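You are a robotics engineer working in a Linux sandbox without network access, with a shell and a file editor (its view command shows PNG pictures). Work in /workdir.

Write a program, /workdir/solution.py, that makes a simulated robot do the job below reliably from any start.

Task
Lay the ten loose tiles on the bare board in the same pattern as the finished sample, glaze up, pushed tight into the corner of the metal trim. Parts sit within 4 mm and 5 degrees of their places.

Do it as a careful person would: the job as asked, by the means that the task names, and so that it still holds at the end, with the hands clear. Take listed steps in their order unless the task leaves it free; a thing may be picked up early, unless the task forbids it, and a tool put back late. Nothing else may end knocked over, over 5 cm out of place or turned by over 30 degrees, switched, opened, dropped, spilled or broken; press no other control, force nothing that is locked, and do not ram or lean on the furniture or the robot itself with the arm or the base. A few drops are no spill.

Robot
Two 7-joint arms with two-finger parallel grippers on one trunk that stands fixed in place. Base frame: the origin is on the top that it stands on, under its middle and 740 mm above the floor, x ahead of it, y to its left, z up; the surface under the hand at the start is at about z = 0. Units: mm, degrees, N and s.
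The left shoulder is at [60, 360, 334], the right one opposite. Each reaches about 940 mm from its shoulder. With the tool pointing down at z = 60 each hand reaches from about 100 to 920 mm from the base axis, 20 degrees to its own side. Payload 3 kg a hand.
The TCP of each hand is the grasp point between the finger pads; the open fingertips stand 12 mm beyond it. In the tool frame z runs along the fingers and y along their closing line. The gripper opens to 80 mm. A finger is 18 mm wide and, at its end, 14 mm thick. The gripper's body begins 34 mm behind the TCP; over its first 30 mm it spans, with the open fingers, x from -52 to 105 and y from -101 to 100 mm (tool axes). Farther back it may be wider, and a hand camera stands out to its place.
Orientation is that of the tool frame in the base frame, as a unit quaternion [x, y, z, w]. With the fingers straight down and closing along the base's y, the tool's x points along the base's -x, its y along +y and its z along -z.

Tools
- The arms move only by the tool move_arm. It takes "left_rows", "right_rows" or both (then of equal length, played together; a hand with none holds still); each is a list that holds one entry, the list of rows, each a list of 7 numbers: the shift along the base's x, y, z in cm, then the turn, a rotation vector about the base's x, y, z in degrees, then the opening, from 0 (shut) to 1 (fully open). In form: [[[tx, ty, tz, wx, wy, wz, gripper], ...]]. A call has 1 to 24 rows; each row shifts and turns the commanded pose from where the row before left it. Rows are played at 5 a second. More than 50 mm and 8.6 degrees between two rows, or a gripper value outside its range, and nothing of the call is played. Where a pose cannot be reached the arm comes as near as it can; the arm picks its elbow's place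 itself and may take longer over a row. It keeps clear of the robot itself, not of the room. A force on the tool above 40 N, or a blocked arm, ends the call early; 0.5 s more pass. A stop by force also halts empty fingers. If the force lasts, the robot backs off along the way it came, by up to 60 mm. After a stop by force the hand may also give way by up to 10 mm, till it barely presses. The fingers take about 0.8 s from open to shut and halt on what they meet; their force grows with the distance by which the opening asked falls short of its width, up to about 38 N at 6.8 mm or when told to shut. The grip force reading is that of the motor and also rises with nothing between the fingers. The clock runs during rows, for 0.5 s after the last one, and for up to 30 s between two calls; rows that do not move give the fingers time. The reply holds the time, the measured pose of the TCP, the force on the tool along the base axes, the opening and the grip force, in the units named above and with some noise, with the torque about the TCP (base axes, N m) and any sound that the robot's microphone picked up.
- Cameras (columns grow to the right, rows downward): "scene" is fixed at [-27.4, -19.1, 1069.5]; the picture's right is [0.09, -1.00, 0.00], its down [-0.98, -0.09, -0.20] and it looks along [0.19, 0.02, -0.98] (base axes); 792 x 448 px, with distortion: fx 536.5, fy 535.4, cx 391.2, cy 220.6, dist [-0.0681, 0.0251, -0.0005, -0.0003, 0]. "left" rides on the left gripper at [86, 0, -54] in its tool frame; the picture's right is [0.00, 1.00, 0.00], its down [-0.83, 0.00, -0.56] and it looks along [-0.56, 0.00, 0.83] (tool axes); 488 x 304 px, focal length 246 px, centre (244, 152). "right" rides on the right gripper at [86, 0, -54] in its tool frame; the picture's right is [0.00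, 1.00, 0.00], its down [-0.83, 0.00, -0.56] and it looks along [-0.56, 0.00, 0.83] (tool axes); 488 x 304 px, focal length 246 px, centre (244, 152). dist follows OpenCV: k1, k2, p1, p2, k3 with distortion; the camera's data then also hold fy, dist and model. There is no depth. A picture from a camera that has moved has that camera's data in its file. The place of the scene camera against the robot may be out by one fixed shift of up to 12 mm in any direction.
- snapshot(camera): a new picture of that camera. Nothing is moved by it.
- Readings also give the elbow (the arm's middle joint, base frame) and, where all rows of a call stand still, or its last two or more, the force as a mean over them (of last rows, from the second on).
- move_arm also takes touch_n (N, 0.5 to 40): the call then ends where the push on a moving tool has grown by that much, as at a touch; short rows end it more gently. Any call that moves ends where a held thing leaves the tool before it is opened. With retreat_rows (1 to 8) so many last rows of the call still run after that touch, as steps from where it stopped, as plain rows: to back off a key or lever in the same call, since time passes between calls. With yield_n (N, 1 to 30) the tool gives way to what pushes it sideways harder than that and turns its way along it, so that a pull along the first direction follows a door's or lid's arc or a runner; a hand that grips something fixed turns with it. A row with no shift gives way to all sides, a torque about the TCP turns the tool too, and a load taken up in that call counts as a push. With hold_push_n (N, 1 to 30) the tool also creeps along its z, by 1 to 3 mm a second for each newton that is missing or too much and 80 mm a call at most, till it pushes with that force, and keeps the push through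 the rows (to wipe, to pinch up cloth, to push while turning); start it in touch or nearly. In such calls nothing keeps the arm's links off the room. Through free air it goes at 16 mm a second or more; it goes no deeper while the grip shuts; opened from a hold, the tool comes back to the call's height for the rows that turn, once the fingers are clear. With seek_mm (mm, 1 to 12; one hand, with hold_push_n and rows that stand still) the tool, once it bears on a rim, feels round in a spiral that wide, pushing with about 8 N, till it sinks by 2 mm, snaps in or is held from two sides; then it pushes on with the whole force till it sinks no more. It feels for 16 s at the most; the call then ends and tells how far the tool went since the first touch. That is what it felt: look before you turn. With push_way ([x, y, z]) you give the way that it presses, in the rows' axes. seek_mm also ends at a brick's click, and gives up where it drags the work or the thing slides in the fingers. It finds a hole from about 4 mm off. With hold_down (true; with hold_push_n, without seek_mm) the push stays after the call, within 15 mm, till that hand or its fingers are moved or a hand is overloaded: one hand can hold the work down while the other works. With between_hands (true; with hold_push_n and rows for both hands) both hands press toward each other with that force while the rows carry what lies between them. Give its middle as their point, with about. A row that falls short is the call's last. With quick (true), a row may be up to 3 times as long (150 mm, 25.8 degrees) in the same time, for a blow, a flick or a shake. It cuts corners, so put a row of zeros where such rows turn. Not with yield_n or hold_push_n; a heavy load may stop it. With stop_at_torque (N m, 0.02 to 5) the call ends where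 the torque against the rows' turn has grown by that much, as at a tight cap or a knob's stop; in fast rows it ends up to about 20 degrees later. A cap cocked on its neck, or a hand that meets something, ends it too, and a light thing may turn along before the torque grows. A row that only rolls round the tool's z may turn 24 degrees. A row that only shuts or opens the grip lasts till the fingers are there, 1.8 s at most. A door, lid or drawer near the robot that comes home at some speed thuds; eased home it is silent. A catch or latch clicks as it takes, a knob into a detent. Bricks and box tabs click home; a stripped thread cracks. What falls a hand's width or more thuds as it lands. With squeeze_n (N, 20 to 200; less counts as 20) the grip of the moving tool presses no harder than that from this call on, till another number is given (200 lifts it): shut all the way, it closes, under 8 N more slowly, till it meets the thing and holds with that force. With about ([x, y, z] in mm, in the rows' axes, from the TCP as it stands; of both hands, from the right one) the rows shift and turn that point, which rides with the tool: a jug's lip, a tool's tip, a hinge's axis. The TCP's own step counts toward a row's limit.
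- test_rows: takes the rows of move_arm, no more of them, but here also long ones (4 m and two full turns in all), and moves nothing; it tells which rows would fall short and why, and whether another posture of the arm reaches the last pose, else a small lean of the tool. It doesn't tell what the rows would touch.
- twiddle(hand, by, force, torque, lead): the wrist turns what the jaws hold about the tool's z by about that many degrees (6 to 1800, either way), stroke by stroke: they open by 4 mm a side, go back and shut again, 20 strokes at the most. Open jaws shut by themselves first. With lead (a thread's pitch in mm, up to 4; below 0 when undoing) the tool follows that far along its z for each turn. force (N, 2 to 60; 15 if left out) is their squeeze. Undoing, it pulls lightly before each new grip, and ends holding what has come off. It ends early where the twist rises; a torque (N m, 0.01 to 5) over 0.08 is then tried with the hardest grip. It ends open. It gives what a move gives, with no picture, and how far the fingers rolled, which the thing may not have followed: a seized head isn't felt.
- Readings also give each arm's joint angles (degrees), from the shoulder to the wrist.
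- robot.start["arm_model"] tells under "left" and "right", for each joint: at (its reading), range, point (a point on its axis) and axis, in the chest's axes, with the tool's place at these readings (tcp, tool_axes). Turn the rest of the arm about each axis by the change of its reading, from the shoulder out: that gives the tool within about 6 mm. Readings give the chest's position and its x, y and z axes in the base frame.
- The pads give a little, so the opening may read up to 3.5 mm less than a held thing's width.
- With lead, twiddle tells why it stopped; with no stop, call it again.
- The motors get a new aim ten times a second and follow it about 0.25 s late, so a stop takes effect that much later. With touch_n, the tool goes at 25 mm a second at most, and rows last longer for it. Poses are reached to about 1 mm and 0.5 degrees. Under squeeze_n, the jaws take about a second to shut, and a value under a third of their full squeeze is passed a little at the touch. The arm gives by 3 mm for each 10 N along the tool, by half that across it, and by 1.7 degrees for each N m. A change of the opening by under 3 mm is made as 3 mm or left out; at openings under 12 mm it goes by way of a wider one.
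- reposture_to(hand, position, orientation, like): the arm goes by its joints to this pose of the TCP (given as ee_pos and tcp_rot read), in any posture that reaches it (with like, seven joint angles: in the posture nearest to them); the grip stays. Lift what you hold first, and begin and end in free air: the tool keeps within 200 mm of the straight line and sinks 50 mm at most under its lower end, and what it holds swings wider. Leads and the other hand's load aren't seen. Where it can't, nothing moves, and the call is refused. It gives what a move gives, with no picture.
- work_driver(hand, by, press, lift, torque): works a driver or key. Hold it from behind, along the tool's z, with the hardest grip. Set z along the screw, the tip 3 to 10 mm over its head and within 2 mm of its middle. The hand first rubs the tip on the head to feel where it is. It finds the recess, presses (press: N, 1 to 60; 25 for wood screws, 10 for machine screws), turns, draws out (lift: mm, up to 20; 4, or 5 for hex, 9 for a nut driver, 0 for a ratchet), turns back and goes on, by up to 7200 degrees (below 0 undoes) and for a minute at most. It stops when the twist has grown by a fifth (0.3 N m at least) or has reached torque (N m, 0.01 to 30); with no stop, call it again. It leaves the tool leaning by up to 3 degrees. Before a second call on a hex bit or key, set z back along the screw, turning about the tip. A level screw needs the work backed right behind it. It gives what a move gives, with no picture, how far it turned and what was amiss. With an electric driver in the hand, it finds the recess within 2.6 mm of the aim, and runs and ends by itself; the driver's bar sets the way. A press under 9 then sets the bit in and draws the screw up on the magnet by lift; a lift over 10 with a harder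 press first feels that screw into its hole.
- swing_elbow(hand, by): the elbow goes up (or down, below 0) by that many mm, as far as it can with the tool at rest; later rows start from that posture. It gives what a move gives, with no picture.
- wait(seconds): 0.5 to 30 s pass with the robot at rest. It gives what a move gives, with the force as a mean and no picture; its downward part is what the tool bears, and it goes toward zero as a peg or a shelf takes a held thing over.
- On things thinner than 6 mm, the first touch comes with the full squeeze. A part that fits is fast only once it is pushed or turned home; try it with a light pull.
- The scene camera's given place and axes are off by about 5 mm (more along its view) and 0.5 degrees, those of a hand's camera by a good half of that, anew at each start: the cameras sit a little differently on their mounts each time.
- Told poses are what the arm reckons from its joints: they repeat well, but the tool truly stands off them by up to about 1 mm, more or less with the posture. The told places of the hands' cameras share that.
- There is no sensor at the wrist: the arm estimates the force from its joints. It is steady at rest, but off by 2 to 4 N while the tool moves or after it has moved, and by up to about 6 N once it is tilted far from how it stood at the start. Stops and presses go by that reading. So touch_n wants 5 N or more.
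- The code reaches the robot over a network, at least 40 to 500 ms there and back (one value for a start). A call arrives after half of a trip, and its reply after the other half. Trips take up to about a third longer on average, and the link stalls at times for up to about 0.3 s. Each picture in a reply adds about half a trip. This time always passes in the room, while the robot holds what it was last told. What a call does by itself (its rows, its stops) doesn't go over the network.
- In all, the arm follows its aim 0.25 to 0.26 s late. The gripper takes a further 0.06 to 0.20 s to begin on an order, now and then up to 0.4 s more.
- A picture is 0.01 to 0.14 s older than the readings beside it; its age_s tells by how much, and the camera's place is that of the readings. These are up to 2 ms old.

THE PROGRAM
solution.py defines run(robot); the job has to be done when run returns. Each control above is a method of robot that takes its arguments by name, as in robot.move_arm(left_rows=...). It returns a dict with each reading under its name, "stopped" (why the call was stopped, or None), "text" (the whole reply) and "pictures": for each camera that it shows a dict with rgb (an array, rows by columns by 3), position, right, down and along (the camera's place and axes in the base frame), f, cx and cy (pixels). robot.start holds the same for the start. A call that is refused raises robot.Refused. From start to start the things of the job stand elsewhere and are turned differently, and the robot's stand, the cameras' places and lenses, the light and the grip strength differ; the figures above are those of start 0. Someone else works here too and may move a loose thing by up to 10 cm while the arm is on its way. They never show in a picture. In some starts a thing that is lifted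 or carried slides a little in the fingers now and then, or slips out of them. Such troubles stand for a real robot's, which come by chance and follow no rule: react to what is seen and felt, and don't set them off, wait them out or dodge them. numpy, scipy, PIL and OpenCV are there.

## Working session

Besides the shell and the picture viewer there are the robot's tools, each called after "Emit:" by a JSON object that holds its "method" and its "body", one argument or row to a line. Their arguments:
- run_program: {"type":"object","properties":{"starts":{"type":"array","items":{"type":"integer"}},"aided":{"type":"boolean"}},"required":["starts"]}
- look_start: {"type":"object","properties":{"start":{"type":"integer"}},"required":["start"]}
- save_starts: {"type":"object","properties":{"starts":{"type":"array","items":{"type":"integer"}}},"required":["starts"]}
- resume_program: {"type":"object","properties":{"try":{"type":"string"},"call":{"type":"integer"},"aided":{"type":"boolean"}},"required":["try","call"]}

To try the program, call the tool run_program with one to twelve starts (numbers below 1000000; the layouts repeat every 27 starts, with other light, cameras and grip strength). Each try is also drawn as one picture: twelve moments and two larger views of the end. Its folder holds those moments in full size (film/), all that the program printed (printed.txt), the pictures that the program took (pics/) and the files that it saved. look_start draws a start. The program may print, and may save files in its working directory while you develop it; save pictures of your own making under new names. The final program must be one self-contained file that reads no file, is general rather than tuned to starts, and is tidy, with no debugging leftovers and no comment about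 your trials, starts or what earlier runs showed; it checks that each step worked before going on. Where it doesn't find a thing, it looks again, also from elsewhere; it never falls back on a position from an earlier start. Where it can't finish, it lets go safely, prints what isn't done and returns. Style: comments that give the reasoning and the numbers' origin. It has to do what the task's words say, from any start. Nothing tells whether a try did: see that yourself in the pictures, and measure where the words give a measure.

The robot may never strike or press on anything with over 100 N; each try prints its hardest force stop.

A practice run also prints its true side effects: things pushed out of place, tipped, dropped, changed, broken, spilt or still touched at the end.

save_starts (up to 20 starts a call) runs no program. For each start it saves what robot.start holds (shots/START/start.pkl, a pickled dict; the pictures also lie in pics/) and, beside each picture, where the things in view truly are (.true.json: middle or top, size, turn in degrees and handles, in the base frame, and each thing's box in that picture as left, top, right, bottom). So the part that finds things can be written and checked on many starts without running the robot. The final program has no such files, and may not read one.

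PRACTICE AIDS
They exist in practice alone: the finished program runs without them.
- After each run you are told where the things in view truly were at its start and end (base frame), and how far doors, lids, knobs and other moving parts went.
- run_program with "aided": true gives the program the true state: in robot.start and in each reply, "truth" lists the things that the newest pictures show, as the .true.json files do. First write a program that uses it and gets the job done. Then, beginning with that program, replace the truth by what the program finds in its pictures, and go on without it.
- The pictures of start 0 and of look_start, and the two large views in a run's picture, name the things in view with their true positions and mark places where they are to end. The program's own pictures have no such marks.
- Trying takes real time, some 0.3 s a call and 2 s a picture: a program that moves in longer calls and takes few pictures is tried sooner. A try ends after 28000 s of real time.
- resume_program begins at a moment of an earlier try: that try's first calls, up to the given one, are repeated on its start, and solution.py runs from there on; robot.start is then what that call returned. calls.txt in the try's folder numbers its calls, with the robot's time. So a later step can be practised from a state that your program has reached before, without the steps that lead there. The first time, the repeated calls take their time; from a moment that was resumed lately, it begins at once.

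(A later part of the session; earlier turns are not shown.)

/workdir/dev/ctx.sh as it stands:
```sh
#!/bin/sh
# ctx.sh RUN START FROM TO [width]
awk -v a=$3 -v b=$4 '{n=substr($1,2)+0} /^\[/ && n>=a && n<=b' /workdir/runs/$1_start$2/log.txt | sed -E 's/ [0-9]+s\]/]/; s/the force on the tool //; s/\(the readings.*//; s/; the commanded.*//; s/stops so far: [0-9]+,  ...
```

```bash
cd /workdir && cat src/55_ways.py src/60_choose.py
```

```text
# ---------------------------------------------------------------------------------------------
# Ways to grip, set down and push
# ---------------------------------------------------------------------------------------------

TIP_CLEARANCE = 2.0              # pushing fingertips over the surface that a tile lies on
GRIP_CLEARANCE = 0.9             # gripping ones go deeper, or an oblong tile pivots between them
STAND_OFF = 5.0                  # the fingers come down this far from a face that they will push
PICK_OPENINGS = (70.0, 60.0)     # the second one is for a tile with close neighbours
RELEASE_OPENING = 59.0           # 4 mm of air beside each pad
FINGER_ROOM = 22.0               # beside a tile that is let go: that air, the finger, 4 mm more
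# (penalty, degrees) of leaning the hand about its closing line, which gets it by tall things.
# Toward its camera's side (below 0) it can't lean far before the camera meets the work.
LEANS = [(0, 0), (1.2, 15), (1.2, -15), (2.5, 30), (4, 40)]
# (penalty, yaw, lean) of a hand that pushes along x. Flat contact keeps a tile from turning, so a
# finger's corner is the last resort.
TILE_PUSHES = [(penalty + (2.5 if yaw % 90 else 0.3 if yaw % 180 else 0), yaw, lean)
               for yaw in range(0, 360, 30) for penalty, lean in LEANS]
# The board grips the table so well that it locks if it is pressed down while being pushed. So the
# fingertips never trail the hand, and they rise by 2 mm in 50.
BOARD_PUSHES = [(0, 0, -8), (0, 180, 8), (0.7, 0, 0), (0.7, 180, 0), (1.2, 0, -15), (1.2, 180, 18),
                (2.5, 180, 30), (4, 180, 40)]
BOARD_RISE = 0.04


def fingertip_points(opening):
    """Points along the edges of the last 20 mm of both fingers."""
    ys = np.outer((1, -1), (opening / 2, opening / 2 + FINGER_THICKNESS)).ravel()
    half = FINGER_WIDTH / 2
    profile = ([(x, FINGER_TIP - back) for x in (-half, half) for back in range(21)]
               + [(x, FINGER_TIP) for x in np.arange(1 - half, half)])
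    return np.array([(x, y, z) for x, z in profile for y in ys])


def standing_hand(yaw, lean, opening):
    """The tool with its fingertips just over the floor, and their points below a tile's rim."""
    tool = turn("z", yaw) @ turn("y", lean) @ FINGERS_DOWN
    tool[2, 3] = TIP_CLEARANCE - apply(tool, fingertip_points(opening))[:, 2].min()
    points = apply(tool, fingertip_points(opening))
    return tool, points[points[:, 2] <= TILE_RIM]


def grips(tile):
    """(penalty, tool pose in the tile's frame) across its width: best upright and in the middle."""
    found = []
    for penalty, lean in LEANS:
        tool, points = standing_hand(0, lean, 0)
        tool = shift(-points[:, 0].mean(), 0, GRIP_CLEARANCE - TIP_CLEARANCE) @ tool
        for offset in (0, 12, -12) if tile.cells == 1 else (0, 20, -20, 36, -36):
            found.append((penalty + abs(offset) / 18 + 2 * (abs(offset) > 24), shift(offset) @ tool))
    return found


def alike(tile):
    """The poses in which a tile looks as it does now."""
    return [tile.pose @ turn("z", yaw) for yaw in range(0, 360, tile.symmetry)]


def above(pose, rise=HOVER):
    return shift(z=rise) @ pose


def pick_stance(space, tile, grip):
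    """Over a tile, and down round it."""
    options = [(0.5 * index, pose @ grip, opening)
               for pose in alike(tile) for index, opening in enumerate(PICK_OPENINGS)]
    return cheapest(options, lambda tool, gap: space.stance([above(tool), tool], gap, gripping=True))


def put_stance(space, tile, grip):
    """Down with a held tile to where the given one lies, with room to open the fingers."""
    def make(pose):
        tools = [above(pose @ grip, HOVER - pose[2, 3]), pose @ grip]
        return space.stance(tools, RELEASE_OPENING, tile.at(inverse(grip)), gripping=True)

    return cheapest([(0, pose) for pose in alike(tile)], make)


def push_stance(spaces, face, distance, opening=0.0, bound=np.inf):
    """Down beside a face and along the x axis of its frame, which lies at its foot."""
    def make(space, yaw, lean):
        tool, points = standing_hand(yaw, lean, opening)
        front = points[points[:, 0] > points[:, 0].max() - 0.1].mean(0)
        start = face @ shift(-STAND_OFF - front[0], -front[1]) @ tool
        end = face @ shift(distance - front[0], -front[1], BOARD_RISE * distance * bool(opening)) @ tool
        return space.stance([above(start), start, end, above(end)], opening)

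    return cheapest([(penalty + space.arm.idleness(), space, yaw, lean) for space in spaces
                     for penalty, yaw, lean in (BOARD_PUSHES if opening else TILE_PUSHES)], make, bound)


def drag_stance(spaces, tile, move):
    """Down onto a tile's glaze with shut fingers, and along by a level move."""
    def make(space, offset, yaw, lean):
        tool, points = standing_hand(yaw_of(tile.pose) + yaw, lean, 0)
        lowest = points[points[:, 2] < TIP_CLEARANCE + 0.1].mean(0) * (1, 1, 0)
        start = shift(*apply(tile.pose, (offset, 0, TILE_HEIGHT)) - lowest) @ tool
        end = shift(*move) @ start
        return space.stance([above(start), start, end, above(end)], 0)

    outermost = tile.half[0] - 14
    return cheapest([(penalty + abs(offset) / 18 + space.arm.idleness(), space, offset, yaw, lean)
                     for space in spaces for offset in (0, outermost, -outermost)
                     for yaw in range(0, 360, 45) for penalty, lean in LEANS], make)


def back_face(tile, direction):
    """The frame, for push_stance, at which a tile is pushed through its middle in a direction."""
    way = tile.pose[:3, :2].T @ direction
    middle = flat_pose(*tile.pose[:2, 3], np.degrees(np.arctan2(direction[1], direction[0])), tile.pose[2, 3])
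    askew = FINGER_THICKNESS * np.abs(way).min() / np.abs(way).max()    # one finger touches first
    return middle @ shift(-np.min(tile.half / (np.abs(way) + 1e-9)) - askew)


def landings(place):
    """(penalty, gaps) by which a tile may be set down short of its place, along the board's axes.

    Its middle has to be well on the board, or it would tip over the edge.
    """
    gaps = [pair for wide in (FINGER_ROOM, 40, 60, 90) for narrow in (5, FINGER_ROOM, 40, 60)
            for pair in ((wide, narrow), (narrow, wide))]
    return [((sum(pair) - FINGER_ROOM - 5) / 25, np.array(pair)) for pair in sorted(set(gaps))
            if (place.pose[:2, 3] + pair).max() < BOARD_INSIDE - 12]


# ---------------------------------------------------------------------------------------------
# Choosing what to do
# ---------------------------------------------------------------------------------------------

# A push goes this far past a tile's place. The arm gives by about as much before the loose board
# begins to slide, so the tile ends tight and the board stays.
OVERSHOOT = 1.8
TOLERANCE = 4.0                  # from the task
EASY = 3.5                       # the cost up to which a stance needs at most a slight lean
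STRIDE = 55.0                    # the board is slid this far at most between two looks


class Transfer:
    """How one arm takes a tile from one stance to another."""

    def __init__(self, tile, grip, pick, put):
        self.tile, self.grip, self.pick, self.put = tile, grip, pick, put
        self.load = tile.at(inverse(grip))  # the tile in the tool's frame
        self.cost = pick.cost + put.cost


class Choice:
    """Anything else that has a cost."""

    def __init__(self, value, cost):
        self.value, self.cost = value, cost


class Planner:
    """Chooses arms, grips and spots. It moves nothing."""

    def __init__(self, body):
        self.body, self.scene = body, body.scene
        self.fixed = fixed_balls(body.arms)[None]

    # ----- tiles

    def picks(self, tile):
        """(penalty, space, grip, stance) for each way to pick a tile up."""
        found = [(penalty + space.arm.idleness(), space, grip, pick_stance(space, tile, grip))
                 for space in self.body.spaces(tile) for penalty, grip in grips(tile)
                 if not tile.is_askew()]
        return [each for each in found if each[-1]]

    @staticmethod
    def transfer(tile, picks, goal):
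        def make(space, grip, pick):
            put = put_stance(space, goal, grip)
            return put and Transfer(tile, grip, pick, put)

        return cheapest(picks, make)

    def push(self, scene, tile, place, axis, overshoot=OVERSHOOT, bound=np.inf):
        """The stance that pushes a tile along one of the board's axes as far as its place.

        The closed joints add up along a row, so no push aims farther from where the tile sits in
        the sample than the tolerance less a millimetre.
        """
        closed = -place.pose[axis, 3] % (PITCH / 2)
        direction = -scene.board.pose[:3, axis]
        face = back_face(tile, direction)
        home = back_face(place.at(scene.board.pose @ place.pose), direction)
        distance = (home - face)[:3, 3] @ direction + min(overshoot, TOLERANCE - 1 - closed)
        return push_stance(self.body.spaces(tile, scene), face, distance, bound=bound)

    def pushing_cost(self, scene, place, gaps, bound=np.inf):
        cost, gaps = 0, gaps.copy()
        for axis in np.argsort(-gaps):
            tile = place.at(scene.board.pose @ shift(*gaps) @ place.pose)
            stance = self.push(scene, tile, place, axis, bound=bound)
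            if stance is None:
                return np.inf
            cost, gaps[axis] = max(cost, stance.cost), 0
        return cost

    def can_push(self, tile, place):
        gaps = (inverse(self.scene.board.pose) @ tile.pose - place.pose)[:2, 3]
        return np.isfinite(self.pushing_cost(self.scene.without(tile), place, gaps))

    def fetch(self, tiles, place):
        """The best way to bring one of these tiles to where it can be pushed to its place."""
        scene = self.scene
        picks = {tile: self.picks(tile) for tile in tiles}

        def make(tile, gaps):
            goal = place.at(scene.board.pose @ shift(*gaps) @ place.pose)
            transfer = self.transfer(tile, picks[tile], goal)
            if transfer:
                transfer.cost += self.pushing_cost(scene.without(tile), place, gaps)
            return transfer

        return cheapest([(penalty, tile, gaps) for tile in tiles if picks[tile]
                         for penalty, gaps in landings(place)], make)

    def is_free(self, tile, room, without, reserved=()):
        """Whether a tile could lie there, with so much room to all else."""
        scene, balls = self.scene, tile.balls()
        boxes = scene.low_boxes(without) + scene.tall_boxes() + list(reserved)
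        return (scene.inside_table(tile.pose[:3, 3]) > 70 and box_gaps(balls, boxes).min() > room
                and ball_gaps(balls[None], self.fixed)[0] > room)

    def aside(self, tile, reserved=()):
        """A way to take a tile to a free spot, best one that both arms can pick from with ease."""
        picks, spaces = self.picks(tile), self.body.spaces(tile)
        best_grip = grips(tile)[0][1]
        unavoidable = min([penalty + pick.cost for penalty, _, _, pick in picks], default=0)

        def make(goal):
            if not self.is_free(goal, FINGER_ROOM + 5, tile, reserved):
                return None
            again = [pick_stance(space, goal, best_grip) for space in spaces]
            costs = [min(stance.cost, EASY) if stance else EASY for stance in again]
            transfer = self.transfer(tile, picks, goal) if min(costs) < 1.5 else None
            if transfer:
                transfer.cost += sum(costs) - unavoidable
            return transfer

        spots = [flat_pose(x, y, yaw) for x in range(220, 640, 60) for y in range(-720, 721, 60)
                 for yaw in (0, 90)]
        return cheapest([(apart(spot, tile.pose) / 150, tile.at(spot)) for spot in spots
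                         if picks and apart(spot, tile.pose) > 60], make)

    def drag(self, tile):
        """How to slide a tile from where no grip fits to where one does: (stance, tile after)."""
        scene, spaces = self.scene, self.body.spaces(tile)
        tall, low = scene.tall_boxes(), scene.solids([tile])
        under = [box_gaps(tile.flat(0).balls(), [each]).min() < 0 < tile.pose[2, 3] - 2
                 and each[0][2, 3] < tile.corners()[:, 2].max() - 4 for each in low]
        beside = tall + [each for each, holds in zip(low, under) if not holds]

        def room(each):
            balls = each.balls()
            return min(box_gaps(balls, beside).min(), ball_gaps(balls[None], self.fixed)[0])

        def make(move):
            way = [tile.at(shift(*move * part) @ tile.pose) for part in np.linspace(1, 0, 8)]
            ends = [way[0].flat(level) for level in LEVELS[:2] if level < tile.pose[2, 3] + 1]
            ends = [end for end in ends if self.is_free(end, 0, tile) and scene.bears(end)]
            if not ends or min(map(room, way)) < min(room(tile), 0) - 1:
                return None
            pick = cheapest([(penalty, space, ends[0], grip) for space in spaces
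                             for penalty, grip in grips(tile)], pick_stance, EASY)
            stance = pick and drag_stance(spaces, tile, move)
            return stance and Choice((stance, ends[0]), stance.cost + pick.cost)

        directions = [turn("z", yaw_of(tile.pose) + yaw)[:3, 0] for yaw in range(0, 360, 45)]
        # A tile that leans slides best downhill, where its top faces.
        return cheapest([(distance / 40 + 2 - 8 * direction @ tile.pose[:3, 2], distance * direction)
                         for direction in directions for distance in (25, 45, 70, 100, 140)], make)

    # ----- the board

    def board_push(self, scene, move, bound=np.inf):
        """A stance that slides the board along one of its axes with two spread fingers.

        They push on the middle of its outer edge or, while it is bare, on the trim from within.
        """
        way = scene.board.pose @ BOARD_MIDDLE @ turn("z", np.degrees(np.arctan2(move[1], move[0])))
        inner, trim_ahead = BOARD_MIDDLE[0, 3], move.sum() < 0
        faces = [way @ shift(-inner - TRIM_WIDTH, 0, 0 if trim_ahead else BOARD_TOP)]
        if trim_ahead and not scene.laid:
            faces.append(way @ shift(inner, 0, BOARD_TOP))
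        bare = scene.supposing(scene.board.pose, [], scene.loose)
        spaces = self.body.spaces(bare.board, bare)
        return cheapest([(0, spaces, face, length(move), FULL_OPENING, bound) for face in faces],
                        push_stance)

    @staticmethod
    def strides(start, end):
        """The first stride from one pose of the board to another, and how many it takes."""
        move = (inverse(start) @ end)[:2, 3]
        count = int(length(move) / STRIDE) + 1
        return move / count, count

    def board_room(self, pose):
        """The board's distance from the robot, from tall things and from the table's edge."""
        balls = as_balls(apply(pose, Board(pose).edges()[:, 0]))
        return np.array([ball_gaps(balls[None], self.fixed)[0],
                         box_gaps(balls, self.scene.tall_boxes()).min(),
                         min(map(self.scene.inside_table, balls))])

    def can_slide(self, start, end, laid):
        """Whether the board can be slid along one leg, with the loose tiles out of the way."""
        rooms = np.array([self.board_room(pose) for pose in np.linspace(start, end, 10)])
        if (rooms < np.minimum(rooms[[0, -1]].min(0) - 1, 10)).any():
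            return False
        move, count = self.strides(start, end)
        return all(self.board_push(self.scene.supposing(start @ shift(*move * done), laid, []), move,
                                   1.5 * EASY) for done in range(count))

    @staticmethod
    def track(poses, margin):
        """Boxes round what the board sweeps on its way through these poses."""
        boxes = []
        for start, end in zip(poses, poses[1:]):
            move = (inverse(start) @ end)[:2, 3]
            boxes.append(box(start, (*np.minimum(move, 0) - TRIM_WIDTH, 0),
                             (*np.maximum(move, 0) + BOARD_INSIDE, TRIM_TOP), margin))
        return boxes

    def tiles_in(self, boxes):
        return [tile for tile in self.scene.loose if box_gaps(tile.balls(), boxes).min() < 0]

    def slideway(self, start, goal, laid):
        """The board's poses on a way of up to two legs along its axes. Small ones are left out."""
        move = (inverse(start @ BOARD_MIDDLE) @ goal @ BOARD_MIDDLE)[:2, 3]
        legs = [shift(*leg) for leg in np.diag(move) if length(leg) > 8]
        ways = [list(itertools.accumulate([start, *order], np.matmul))
                for order in itertools.permutations(legs)]

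        def make(poses):
            possible = all(self.can_slide(a, b, laid) for a, b in zip(poses, poses[1:]))
            return Choice(poses, 0) if possible else None

        return cheapest([(0.6 * len(self.tiles_in(self.track(way, 12))), way) for way in ways], make)

    def place_cost(self, scene, place, bound):
        """How hard it is to set a tile down near a place and push it there."""
        spaces = self.body.spaces(scene=scene)

        def make(gaps):
            pushing = self.pushing_cost(scene, place, gaps, bound)
            goal = place.at(scene.board.pose @ shift(*gaps) @ place.pose)
            options = [(penalty, space, goal, grip) for space in spaces for penalty, grip in grips(goal)]
            put = np.isfinite(pushing) and cheapest(options, put_stance, bound)
            return Choice(gaps, max(pushing, put.cost)) if put else None

        best = cheapest([each for each in landings(place) if each[0] < 1], make, bound)
        return best.cost if best else np.inf

    def working_spot(self, home):
        """Where the hands get at all places that are left, and whence the board can come home.

        It may lie so close to an arm's foot or the post that no hand fits in between.
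        """
        scene, start, places = self.scene, self.scene.board.pose, self.scene.places
        done, needed = len(scene.laid), np.minimum(self.board_room(start) - 1, 10)

        def make(spot):
            if (self.board_room(spot) < needed).any():
                return None
            worst = 0
            for count in reversed(range(done, len(places))):
                then = scene.supposing(spot, places[:count], [])
                worst = max(worst, self.place_cost(then, places[count], EASY + 0.8))
                if np.isinf(worst):
                    return None
            there = self.slideway(start, spot, places[:done])
            # Within 25 mm, half of what the task allows, the board counts as not moved.
            back = there and (apart(spot, home) <= 25 or self.slideway(spot, home, places))
            return Choice(spot, (worst + there.cost) / 3) if back else None

        distances = [0] + [sign * each for each in (24, 50, 80, 120, 160, 200, 250, 300) for sign in (1, -1)]
        best = cheapest([(any(move) + 0.3 * np.count_nonzero(move) + np.abs(move).sum() / 150,
                          start @ shift(*move)) for move in itertools.product(distances, repeat=2)], make)
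        return best.value if best else start
```

```bash
cd /workdir && cat src/58_look.py src/70_job.py
```

```text
# ---------------------------------------------------------------------------------------------
# Looking
# ---------------------------------------------------------------------------------------------

class Eyes:
    """Takes the hand cameras to where they see well, and keeps the scene up to date."""

    def __init__(self, body):
        self.body, self.scene = body, body.scene
        self.surveys = 0

    # ----- taking pictures

    def look(self, point, distance, options):
        """A view of a point by the best of the (penalty, arm, heading, slant) options, or None."""
        spaces = {space.arm: space for space in self.body.spaces()}

        def make(arm, heading, slant):
            # The fingers hide the picture's foot, so the point is put 8 degrees above its middle.
            camera = (shift(*point) @ turn("z", heading) @ turn("y", 180 - slant)
                      @ shift(z=-distance) @ turn("y", -8) @ turn("z", 90))
            return spaces[arm].stance([camera @ inverse(arm.mount)], arm.width)

        stance = cheapest(options, make, 8)
        if stance is None:
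            return None
        try:
            self.body.enter(stance)
        except Trouble as trouble:
            self.body.blame(trouble)
            return None
        return self.body.snap(stance.arm)

    def look_round(self, point, slant=10, arms=None, headings=(-90, 0, 90, 180)):
        """Close views from several sides: from 300 mm the board fills the picture."""
        views = [self.look(point, 300, [
            (arm.idleness() + abs(aside) / 40 + abs(by) / 25, arm, heading + aside, slant + by)
            for arm in arms or self.body.arms for aside in (0, -30, 30) for by in (0, -15, 15, -30)])
            for heading in headings]
        return [view for view in views if view]

    def survey(self):
        """Two rows of views from 600 mm over each half of the table, each time from elsewhere."""
        aside, heading = [(0, 0), (110, 40), (-60, -40)][self.surveys % 3]
        self.surveys += 1
        stations = [(270, y) for y in (750, 520, 290, 60)] + [(500, y) for y in (0, 230, 460, 690)]
        views = [self.look((x, arm.side * (y + aside), 0), 600,
                           [(abs(by) / 30, arm, heading + by, 0) for by in (0, -30, 30, -90, 90)])
                 for arm in sorted(self.body.arms, key=Arm.idleness) for x, y in stations]
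        if not any(views):
            raise Trouble("no view of the table could be taken")
        return [view for view in views if view]

    # ----- finding out what is where

    def get_to_know(self):
        """Finds all things, reads the pattern and calibrates both cameras."""
        scene, arms = self.scene, self.body.arms
        scene.board, scene.loose, scene.clutter = None, [], []
        views = self.survey()
        # The pads tell where a camera sits; the board, seen from all sides, tells how it is turned.
        fit(views, [], list, (12, 2), arms=arms)
        scene.easel = find_easel(views)
        scene.places = read_pattern(views, scene.easel)
        scene.table = Plan(views, 0, scene.solids()).table()
        scene.board = find_board(views, scene)
        fit(views, [scene.board], scene.solids, (4, 2), arms=arms)
        find_tiles(views, scene)
        if scene.missing() and self.surveys < 3:
            raise Trouble(f"a {scene.missing()[0]} tile wasn't found")
        scene.clutter = find_clutter(views, scene, fixed_balls(arms))
        # The table's ends are seen poorly, and the hands have no business there.
        ys = [thing.pose[1, 3] for thing in scene.low_things()] + [-300, 300]
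        scene.fenced = [(-1500, min(ys) - 330), (max(ys) + 330, 1500)]
        for arm in sorted(arms, key=Arm.idleness):
            own = [view for view in views if view.arm is arm]
            own += self.look_round(scene.board.middle(), arms=[arm])
            fit(own, scene.low_things(), scene.solids, (8, 4), arms=[arm])
        scene.easel = find_easel(views)
        find_tiles(views, scene)
        scene.clutter = find_clutter(views, scene, fixed_balls(arms))
        scene.table[..., 1] = scene.table[..., 1].clip(scene.fenced[0][1], scene.fenced[1][0])

    def take_stock(self, point):
        """Checks the things round a point, and searches all the table for any that has gone."""
        scene = self.scene
        views = self.look_round(point, 25)          # slanted views tell heights
        if views and easel_has_moved(views, scene.easel):
            self.body.lift(views[-1].arm, TALLEST + 80)
            scene.easel = find_easel(views + self.survey())
        for attempt in range(3):
            views += self.survey() if attempt else []
            board_found = self.check_board(views)
            if board_found:
                self.check_tiles(views)
                if not scene.missing():
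                    return
        if not board_found:
            raise Trouble("the board wasn't found")

    def check_board(self, views):
        scene = self.scene
        work, solids = Work(scene.board, scene.laid), scene.solids([scene.board] + scene.laid)
        if in_sight(views, scene.board, solids):
            if fit(views, [work], lambda: solids)[0] < 0.65:
                try:
                    middle = find_board(views, scene).pose @ BOARD_MIDDLE
                except Trouble:
                    return False
                turned = yaw_of(middle) - yaw_of(work.pose)
                work.pose = middle @ turn("z", wrap(turned, 90) - turned) @ inverse(BOARD_MIDDLE)
                fit(views, [work], lambda: solids)
            scene.move_board(work.pose)
        return True

    def check_tiles(self, views):
        scene = self.scene
        find_tiles(views, scene, LEVELS)            # first one that fell, as it may hide another
        if not scene.missing():
            self.check_glazes(views)
        scene.loose = [tile for tile in scene.loose if not in_sight(views, tile, scene.solids([tile]))
                       or fit_tile(views, tile, scene) > SEEN]
        find_tiles(views, scene, LEVELS)

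    def check_glazes(self, views):
        """Whether all laid tiles are there. From one that shows bare board, they count as loose."""
        scene = self.scene
        for index, tile in enumerate(scene.laid):
            solids = scene.solids([tile])
            if in_sight(views, tile, scene.solids(scene.laid)):
                points = apply(tile.pose, np.c_[tile.outline / 2, np.full(5, TILE_HEIGHT)])
                seen = shares(views, points, solids).mean(1)
                if seen[SHADE["grey"]] > 0.6 and seen[SHADE[tile.colour]] < 0.1:
                    scene.loose += scene.laid[index + 1:]
                    del scene.laid[index:]
                    return False
        return True

    # ----- measuring

    @staticmethod
    def correction(view, thing, solids, least=0.6):
        """How a way that was planned on the scene has to be moved to suit a close view."""
        believed = thing.pose
        found = fit([view], [thing], lambda: solids, (6, 2))[0]
        change = thing.pose @ inverse(believed)
        if found < least or apart(change @ view.tool, view.tool) > 7:
            raise Trouble(f"the {thing} isn't where it should be")
        return change

    def tile_correction(self, view, tile):
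        return self.correction(view, CloseUp(tile), self.scene.solids([tile]))

    def board_correction(self, view, held=None):
        scene = self.scene
        solids = scene.solids([scene.board] + scene.laid) + (held.boxes() if held else [])
        return self.correction(view, Work(scene.board, scene.laid), solids, 0.55)

    def inspect(self, tiles, count=1):
        """Measures the board and these tiles on it in the same views, which it returns."""
        scene = self.scene
        heading = yaw_of(self.body.stance.arm.pose @ inverse(FINGERS_DOWN))
        views = []
        for by in (0, 90, -90, 180):
            if len(views) < count:
                views += self.look_round(scene.board.middle(), headings=[heading + by])
        known = [tile for tile in scene.laid if tile not in tiles]
        work, solids = Work(scene.board, known), scene.solids([scene.board] + known)
        if not views or fit(views, [work], lambda: solids, (12, 4))[0] < 0.65:
            raise Trouble("the board isn't where it should be")
        scene.move_board(work.pose)
        for tile in tiles:
            # The edges down in a joint can't be told from the neighbour's, so they are left out.
            solids = scene.solids([tile]) + scene.board.boxes(3)[1:]
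            solids += [other.boxes(3)[0] for other in scene.laid if other is not tile]
            close = CloseUp(tile)
            if fit(views, [close], lambda: solids, (6, 5))[0] < 0.6:
                raise Trouble(f"the {tile} isn't where it should be")
            tile.pose = close.pose
        return views


# ---------------------------------------------------------------------------------------------
# The job
# ---------------------------------------------------------------------------------------------

FIRMLY = 25.0                    # N that end a push; the fully tiled board slides at half that
CREEP = 2.0                      # mm a row while pushing; much faster, the board jams on the table
SNUG = 1.5                       # mm and degrees: twice the error of measuring a laid tile
PATIENCE = 30                    # steps that may pass without a further tile being laid


class Job:
    def __init__(self, robot):
        self.scene = Scene()
        self.body = Body(robot, self.scene)
        self.eyes, self.planner = Eyes(self.body), Planner(self.body)
        self.carrying = None                # the transfer that is under way
        self.home = self.spot = None        # where the board belongs, and where it is worked on
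        self.done = False

    # ----- handling a tile

    def holds_tile(self):
        """The pads give by a millimetre or so."""
        return abs(self.body.stance.arm.width - (PITCH - JOINT - 1)) < 4

    def pick_up(self, transfer):
        body, tile, arm = self.body, transfer.tile, transfer.pick.arm
        body.enter(transfer.pick)
        change = self.eyes.tile_correction(body.snap(arm), tile)
        if body.space(arm, tile).route(transfer.put, PITCH, transfer.load) is None:
            raise Blocked(f"no clear way to carry the {tile}")
        over, at = (change @ tool for tool in transfer.pick.tools)
        body.lower(arm, at)
        body.glide(arm, [0])
        if not self.holds_tile():
            raise Blocked(f"the fingers didn't close on the {tile}")
        self.scene.loose.remove(tile)
        self.carrying = transfer
        body.glide(arm, [over])
        self.check_hold()

    def check_hold(self):
        if not self.holds_tile():
            raise Trouble("a tile slipped out of the fingers")

    def put_down(self, stance):
        """Sets the carried tile down as planned, and makes sure that it lies there."""
        body, arm, load = self.body, stance.arm, self.carrying.load
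        body.travel(stance, load)
        self.check_hold()
        over, at = stance.tools
        tile = load.at(at @ load.pose)
        if tile.pose[2, 3] > BOARD_TOP / 2:
            change = self.eyes.board_correction(body.snap(arm), load.at(over @ load.pose))
            over, at = change @ over, change @ at
        body.lower(arm, at, 9, 4)           # a tile that has slid or swung in the grip lands early
        self.check_hold()
        body.glide(arm, [RELEASE_OPENING])
        self.carrying = None
        self.scene.loose.append(tile)
        body.glide(arm, [over])
        tile.pose = self.eyes.tile_correction(body.snap(arm), tile) @ tile.pose

    def carry(self, transfer):
        self.pick_up(transfer)
        self.put_down(transfer.put)

    def drag(self, tile, stance, goal):
        """Slides a tile along under the fingertips, as one does with a coin."""
        body, arm = self.body, stance.arm
        body.enter(stance)
        _, start, end, over = stance.tools
        body.lower(arm, above(start, -8), 14)
        with contextlib.suppress(Blocked):  # the hand sinks with a tile that comes off its perch
            body.glide(arm, [arm.aim] * 6 + [shift(*(end - start)[:2, 3]) @ arm.aim], CREEP,
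                       hold_push_n=GENTLY - 2, push_way=[0, 0, -1])
        body.lift(arm, over[2, 3])
        tile.pose = goal.pose
        self.eyes.take_stock(goal.pose[:3, 3])

    def clear_away(self, tiles, reserved=()):
        """Takes one of the tiles to a free spot, or else slides one to where it can be gripped."""
        transfer = next(filter(None, (self.planner.aside(tile, reserved) for tile in tiles)), None)
        if transfer:
            self.carry(transfer)
            return
        for tile in tiles:
            drag = self.planner.drag(tile)
            if drag:
                self.drag(tile, *drag.value)
                return
        self.spot = None
        raise Trouble(f"no hand gets at the {tiles[0]}")

    # ----- laying

    def stroke(self, stance):
        """A push on the board or a tile on it: down, along and up, placed by a look from above."""
        body, arm = self.body, stance.arm
        body.enter(stance)
        change = self.eyes.board_correction(body.snap(arm))
        _, start, end, _ = (change @ tool for tool in stance.tools)
        body.lower(arm, start)
        body.glide(arm, [end], CREEP, touch_n=FIRMLY)
        clear = shift(*(start - end)[:3, 3] * STAND_OFF / max(apart(start, end), STAND_OFF)) @ end
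        body.glide(arm, [clear, clear, above(clear)])

    def misfit(self, tile, place):
        """A tile's gaps to its place along the board's axes, and how far it is twisted."""
        pose = inverse(self.scene.board.pose) @ tile.pose
        return (pose - place.pose)[:2, 3], abs(wrap(yaw_of(pose) - yaw_of(place.pose), tile.symmetry))

    def is_home(self, tile, place, slack=SNUG):
        gaps, twist = self.misfit(tile, place)
        return self.can_be_pushed(tile, place) and gaps.max() < slack and twist < slack + 0.5

    def can_be_pushed(self, tile, place):
        gaps, twist = self.misfit(tile, place)
        return tile.colour == place.colour and gaps.min() > -3 and twist < 12

    def push(self, tile, place, axis, overshoot):
        stance = self.planner.push(self.scene, tile, place, axis, overshoot)
        if stance is None:
            raise Trouble(f"no hand gets behind the {tile}")
        self.stroke(stance)
        gaps = self.misfit(tile, place)[0] * (np.arange(2) != axis)
        tile.pose = self.scene.board.pose @ shift(*gaps) @ place.pose

    def push_home(self, tile, place):
        """Pushes from both open sides, the long way first, until the tile is seen to lie tight."""
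        for attempt in range(4):
            gaps, twist = self.misfit(tile, place)
            for axis in np.argsort(-gaps):
                if gaps[axis] > SNUG / 2 or twist > SNUG:
                    self.push(tile, place, axis, OVERSHOOT + 0.7 * attempt)
            self.eyes.inspect([tile], 1 + (attempt > 0))
            if self.is_home(tile, place, SNUG + 0.4 * attempt):
                self.scene.accept(tile)
                return
        raise Trouble(f"the {tile} doesn't go home")

    def lay_next(self):
        """One step toward filling the next place."""
        scene, planner = self.scene, self.planner
        place, strays = scene.places[len(scene.laid)], scene.strays()
        for tile in strays:
            if self.is_home(tile, place):
                scene.accept(tile)
                return
            if len(strays) == 1 and self.can_be_pushed(tile, place) and planner.can_push(tile, place):
                self.push_home(tile, place)
                return
        tiles = [tile for tile in strays or scene.loose if tile.colour == place.colour]
        if not tiles and not strays:
            raise Trouble(f"no {place} was found")
        transfer = len(strays) < 2 and planner.fetch(tiles, place)
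        if transfer:
            self.carry(transfer)
            return
        # Either a tile on or by the board keeps the fingers out, or ours needs a fresh grip.
        near = [box(scene.board.pose @ shift(*place.pose[:2, 3]), (-30, -30, 0), (110, 110, TRIM_TOP))]
        self.clear_away(strays[::-1] or planner.tiles_in(near) + tiles, near)

    def check_all(self):
        """Looks at every glaze and measures where the rows end; one with a gap is pushed again."""
        scene = self.scene
        ends = [(tile, place, axis) for tile, place in zip(scene.laid, scene.places) for axis in (0, 1)
                if place.corners()[:, axis].max() > (CELLS - 0.5) * PITCH]
        views = self.eyes.inspect([tile for tile, _, _ in ends], 3)
        if not self.eyes.check_glazes(views):
            raise Trouble("a laid tile has gone")
        loose = [(tile, place, axis) for tile, place, axis in ends
                 if self.misfit(tile, place)[0][axis] > SNUG + 1]
        for end in loose:
            self.push(*end, OVERSHOOT + 1)
        self.done = not loose

    # ----- the board

    def slide_board(self, goal):
        """One step toward getting the board to a pose. Tells whether there was one to make."""
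        scene, planner = self.scene, self.planner
        way = planner.slideway(scene.board.pose, goal, scene.places[:len(scene.laid)])
        if way is None or len(way.value) < 2:
            return False
        move, _ = planner.strides(*way.value[:2])
        stance = planner.board_push(scene, move)
        tiles = planner.tiles_in(planner.track(way.value, 12 if stance else 35))
        if tiles:
            self.clear_away(tiles, planner.track(way.value, 40))
        elif stance:
            self.stroke(stance)
            scene.move_board(scene.board.pose @ shift(*move))
            self.eyes.inspect([])
        return bool(tiles or stance)

    def short_of_home(self, distance):
        away = (self.scene.board.pose - self.home)[:3, 3]
        return shift(*away * distance / max(length(away), distance, 1)) @ self.home

    # ----- the whole

    def step(self):
        """Does the next thing that is due."""
        scene = self.scene
        if self.home is None:
            self.eyes.get_to_know()
            self.home = scene.board.pose
        elif scene.perched():
            self.clear_away(scene.perched())
        elif len(scene.laid) == len(scene.places):
            if not any(self.slide_board(self.short_of_home(by)) for by in (0, 15, 30)):
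                self.check_all()
        elif self.spot is None:
            self.spot = self.planner.working_spot(self.home)
        elif scene.strays() or not self.slide_board(self.spot):
            self.lay_next()

    def free_hand(self):
        """Puts back what the working hand holds, or failing that lowers it, and lifts the hand."""
        body, arm = self.body, self.body.stance.arm
        if self.carrying and self.holds_tile():
            with contextlib.suppress(Trouble):
                body.lift(arm)
                stance = put_stance(body.space(arm), self.carrying.tile, self.carrying.grip)
                if stance:
                    self.put_down(stance)
        if self.carrying and self.holds_tile():
            with contextlib.suppress(Trouble):
                body.lower(arm, above(arm.pose, self.carrying.grip[2, 3] - arm.pose[2, 3]), 9, 4)
        self.carrying = None
        if arm.width > arm.opening + 5:
            body.glide(arm, [min(arm.width + 9, FULL_OPENING)])
        body.lift(arm)

    def recover(self, trouble):
        """Gets the hand clear and finds out how things stand."""
        board, point = self.scene.board.pose, self.body.stance.arm.pose[:3, 3] * (1, 1, 0)
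        self.free_hand()
        self.eyes.take_stock(point)
        if apart(board @ BOARD_MIDDLE, self.scene.board.pose @ BOARD_MIDDLE) > 15:
            self.spot = None
            if not isinstance(trouble, Blocked):    # someone else has moved it, which is let be
                self.home = self.scene.board.pose @ inverse(board) @ self.home

    def work(self):
        for arm in self.body.arms:
            # A hand may start right beside the easel; straight up is the one way known to be free.
            with contextlib.suppress(Trouble):
                self.body.lift(arm, TALLEST + 80)
        most, steps, trouble = 0, 0, None
        while not self.done and steps < PATIENCE:
            try:
                if trouble and self.home is not None:
                    self.recover(trouble)
                trouble = None
                self.step()
            except Trouble as new:
                print(f"Looking again: {new}.")
                trouble = new
                self.body.blame(trouble)
            steps = 0 if len(self.scene.laid) > most else steps + 1
            most = max(most, len(self.scene.laid))

    def finish(self):
        """Lets go, takes the hands clear and reports."""
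        scene = self.scene
        if self.body.stance:
            with contextlib.suppress(Trouble):
                self.free_hand()
        for arm in self.body.arms:
            with contextlib.suppress(Trouble):
                self.body.park(arm)
        if self.done:
            print("All tiles lie tight in the sample's pattern.")
        elif self.home is None:
            print("Not done: the sample, the board or the tiles weren't found; nothing is laid.")
        elif len(scene.laid) < len(scene.places):
            print("Not done, still to lay:", ", ".join(map(str, scene.places[len(scene.laid):])))
        else:
            print("Not done: all tiles are laid, but they weren't seen to lie tight.")
        if self.home is not None and apart(self.home, scene.board.pose) > 40:
            print("Not done: the board isn't back where it lay.")


def run(robot):
    job = Job(robot)
    try:
        job.work()
    finally:
        job.finish()
```

```bash
cd /workdir && sh dev/ctx.sh 023 205 80 100; echo; sh dev/ctx.sh 023 205 236 275; echo; sh dev/ctx.sh 023 206 85 115; ls runs/023_start205; 
```

```text
[81] lower [306.9 602.1 27.8] off [0.7 0.5 0.1] dF [ 0.4 0. -0.5]
[84] stroke l[311.2 647. 74.4 85.6 8. ]c1.5 F [-1.8 -6.5 -1. ] 
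[86] inspect board [302.8 552.1 175.1] q[0.94] 
[88] board_correction [0.3 0.3] 0.3 q[1.0] 
[90] lower [310.9 643.1 26.7] off [ 0.6 0.5 -0.1] dF [ 0.2 -1.7 0.5]
[92] move_arm | stopped in row 14 (left hand): touch
[92] PRINT Looking again: the left hand fell short. q [1.0]

[236] lower [341.2 566.7 26.7] off [0.7 0.2 0.6] dF [-0.2 -1. 0.1]
[239] stroke l[351.5 565.5 71.7 -4.5 0. ]c0.8 F [-8. 1.9 1.8] 
[241] PRINT Looking again: the blue isn't where it should be. q [0.53]
[249] take_stock board [306.3 591.7 0. 175.4 0. ] g[192 793 0 158 0] g[372 277 0 6 0] g[484 761 0 123 0] y[109 565 0 50 0] b[123 189 0 84 0] w[271 199
[249] aside None 
[249] drag blue [384.3 563.7 14.6 173. 4.8] ('l[454.8 555.2 85.5 -7. 0. ]c0.1', array([453.8, 555.2, 0. , 173. , 0. ])) 
[252] move_arm | stopped in row 17 (left hand): touch
[252] lower [385.3 563.7 32.5] off [0.5 0.1 4.6] dF [-0.6 -0.2 -0.5]
[254] move_arm | stopped in row 10 (left hand): passed its limit at 40 N 
[263] take_stock board [306.1 591.3 0. 175.6 0. ] g[191 793 0 159 0] g[372 277 0 6 0] g[484 761 0 123 0] y[109 565 0 50 0] b[123 189 0 84 0] w[271 199
[263] fetch blue l[122.6 187.4 15.9 -95.9 40. ]c0.6 -> l[357.5 510.4 28.6 85.6 40. ]c0.3 grip 2 cost 6.5 (5s)
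[267] tile_correction blue [0.1 0.8] -0.1 q[0.82] 
[269] lower [122.7 188.2 15.9] off [ 0.3 0.1 -0.3] dF [-1. 0.7 0.8]
[273] board_correction [-0.3 0.5] 0.1 q[1.0] 
[275] lower [357.2 510.9 28.6] off [ 0.5 0.2 -0.5] dF [-0.1 0.9 0.1]

[85] lower [263.8 593.9 27.8] off [ 0.2 -0.1 -0. ] dF [-0.2 -1.6 1.5]
[90] stroke l[258.9 653.3 75. -85.3 8. ]c2.0 F [-1.4 0.3 0. ] 
[92] inspect board [ 266.6 556.1 -175.4] q[0.85] 
[94] board_correction [-0.3 0. ] 0.1 q[1.0] 
[96] lower [259. 646.8 26.7] off [-0. 0.3 0. ] dF [ 0.5 0.9 -3.2]
[98] move_arm | stopped in row 12 (left hand): passed its limit at 40 N 
[98] PRINT Looking again: the left hand fell short. q [1.0]
[107] take_stock board [ 266.1 558.7 0. -175.7 0. ] g[174 810 0 51 0] y[299 863 0 68 0] w[198 107 0 102 0] y[336 286 0 3 0] w[583 322 0 22 0] g[445 67
[109] board_correction [-0.4 -0.3] 0.4 q[0.79] 
[111] lower [258.8 649.1 26.7] off [-0.2 -0.1 0. ] dF [-2. 2.3 0. ]
[114] stroke l[256.7 682.1 72.8 94.3 0. ]c1.4 F [ 1.5 -7.4 2.7] 
calls.txt
data.pkl
film
film.png
log.txt
pics
printed.txt
solution.py
```

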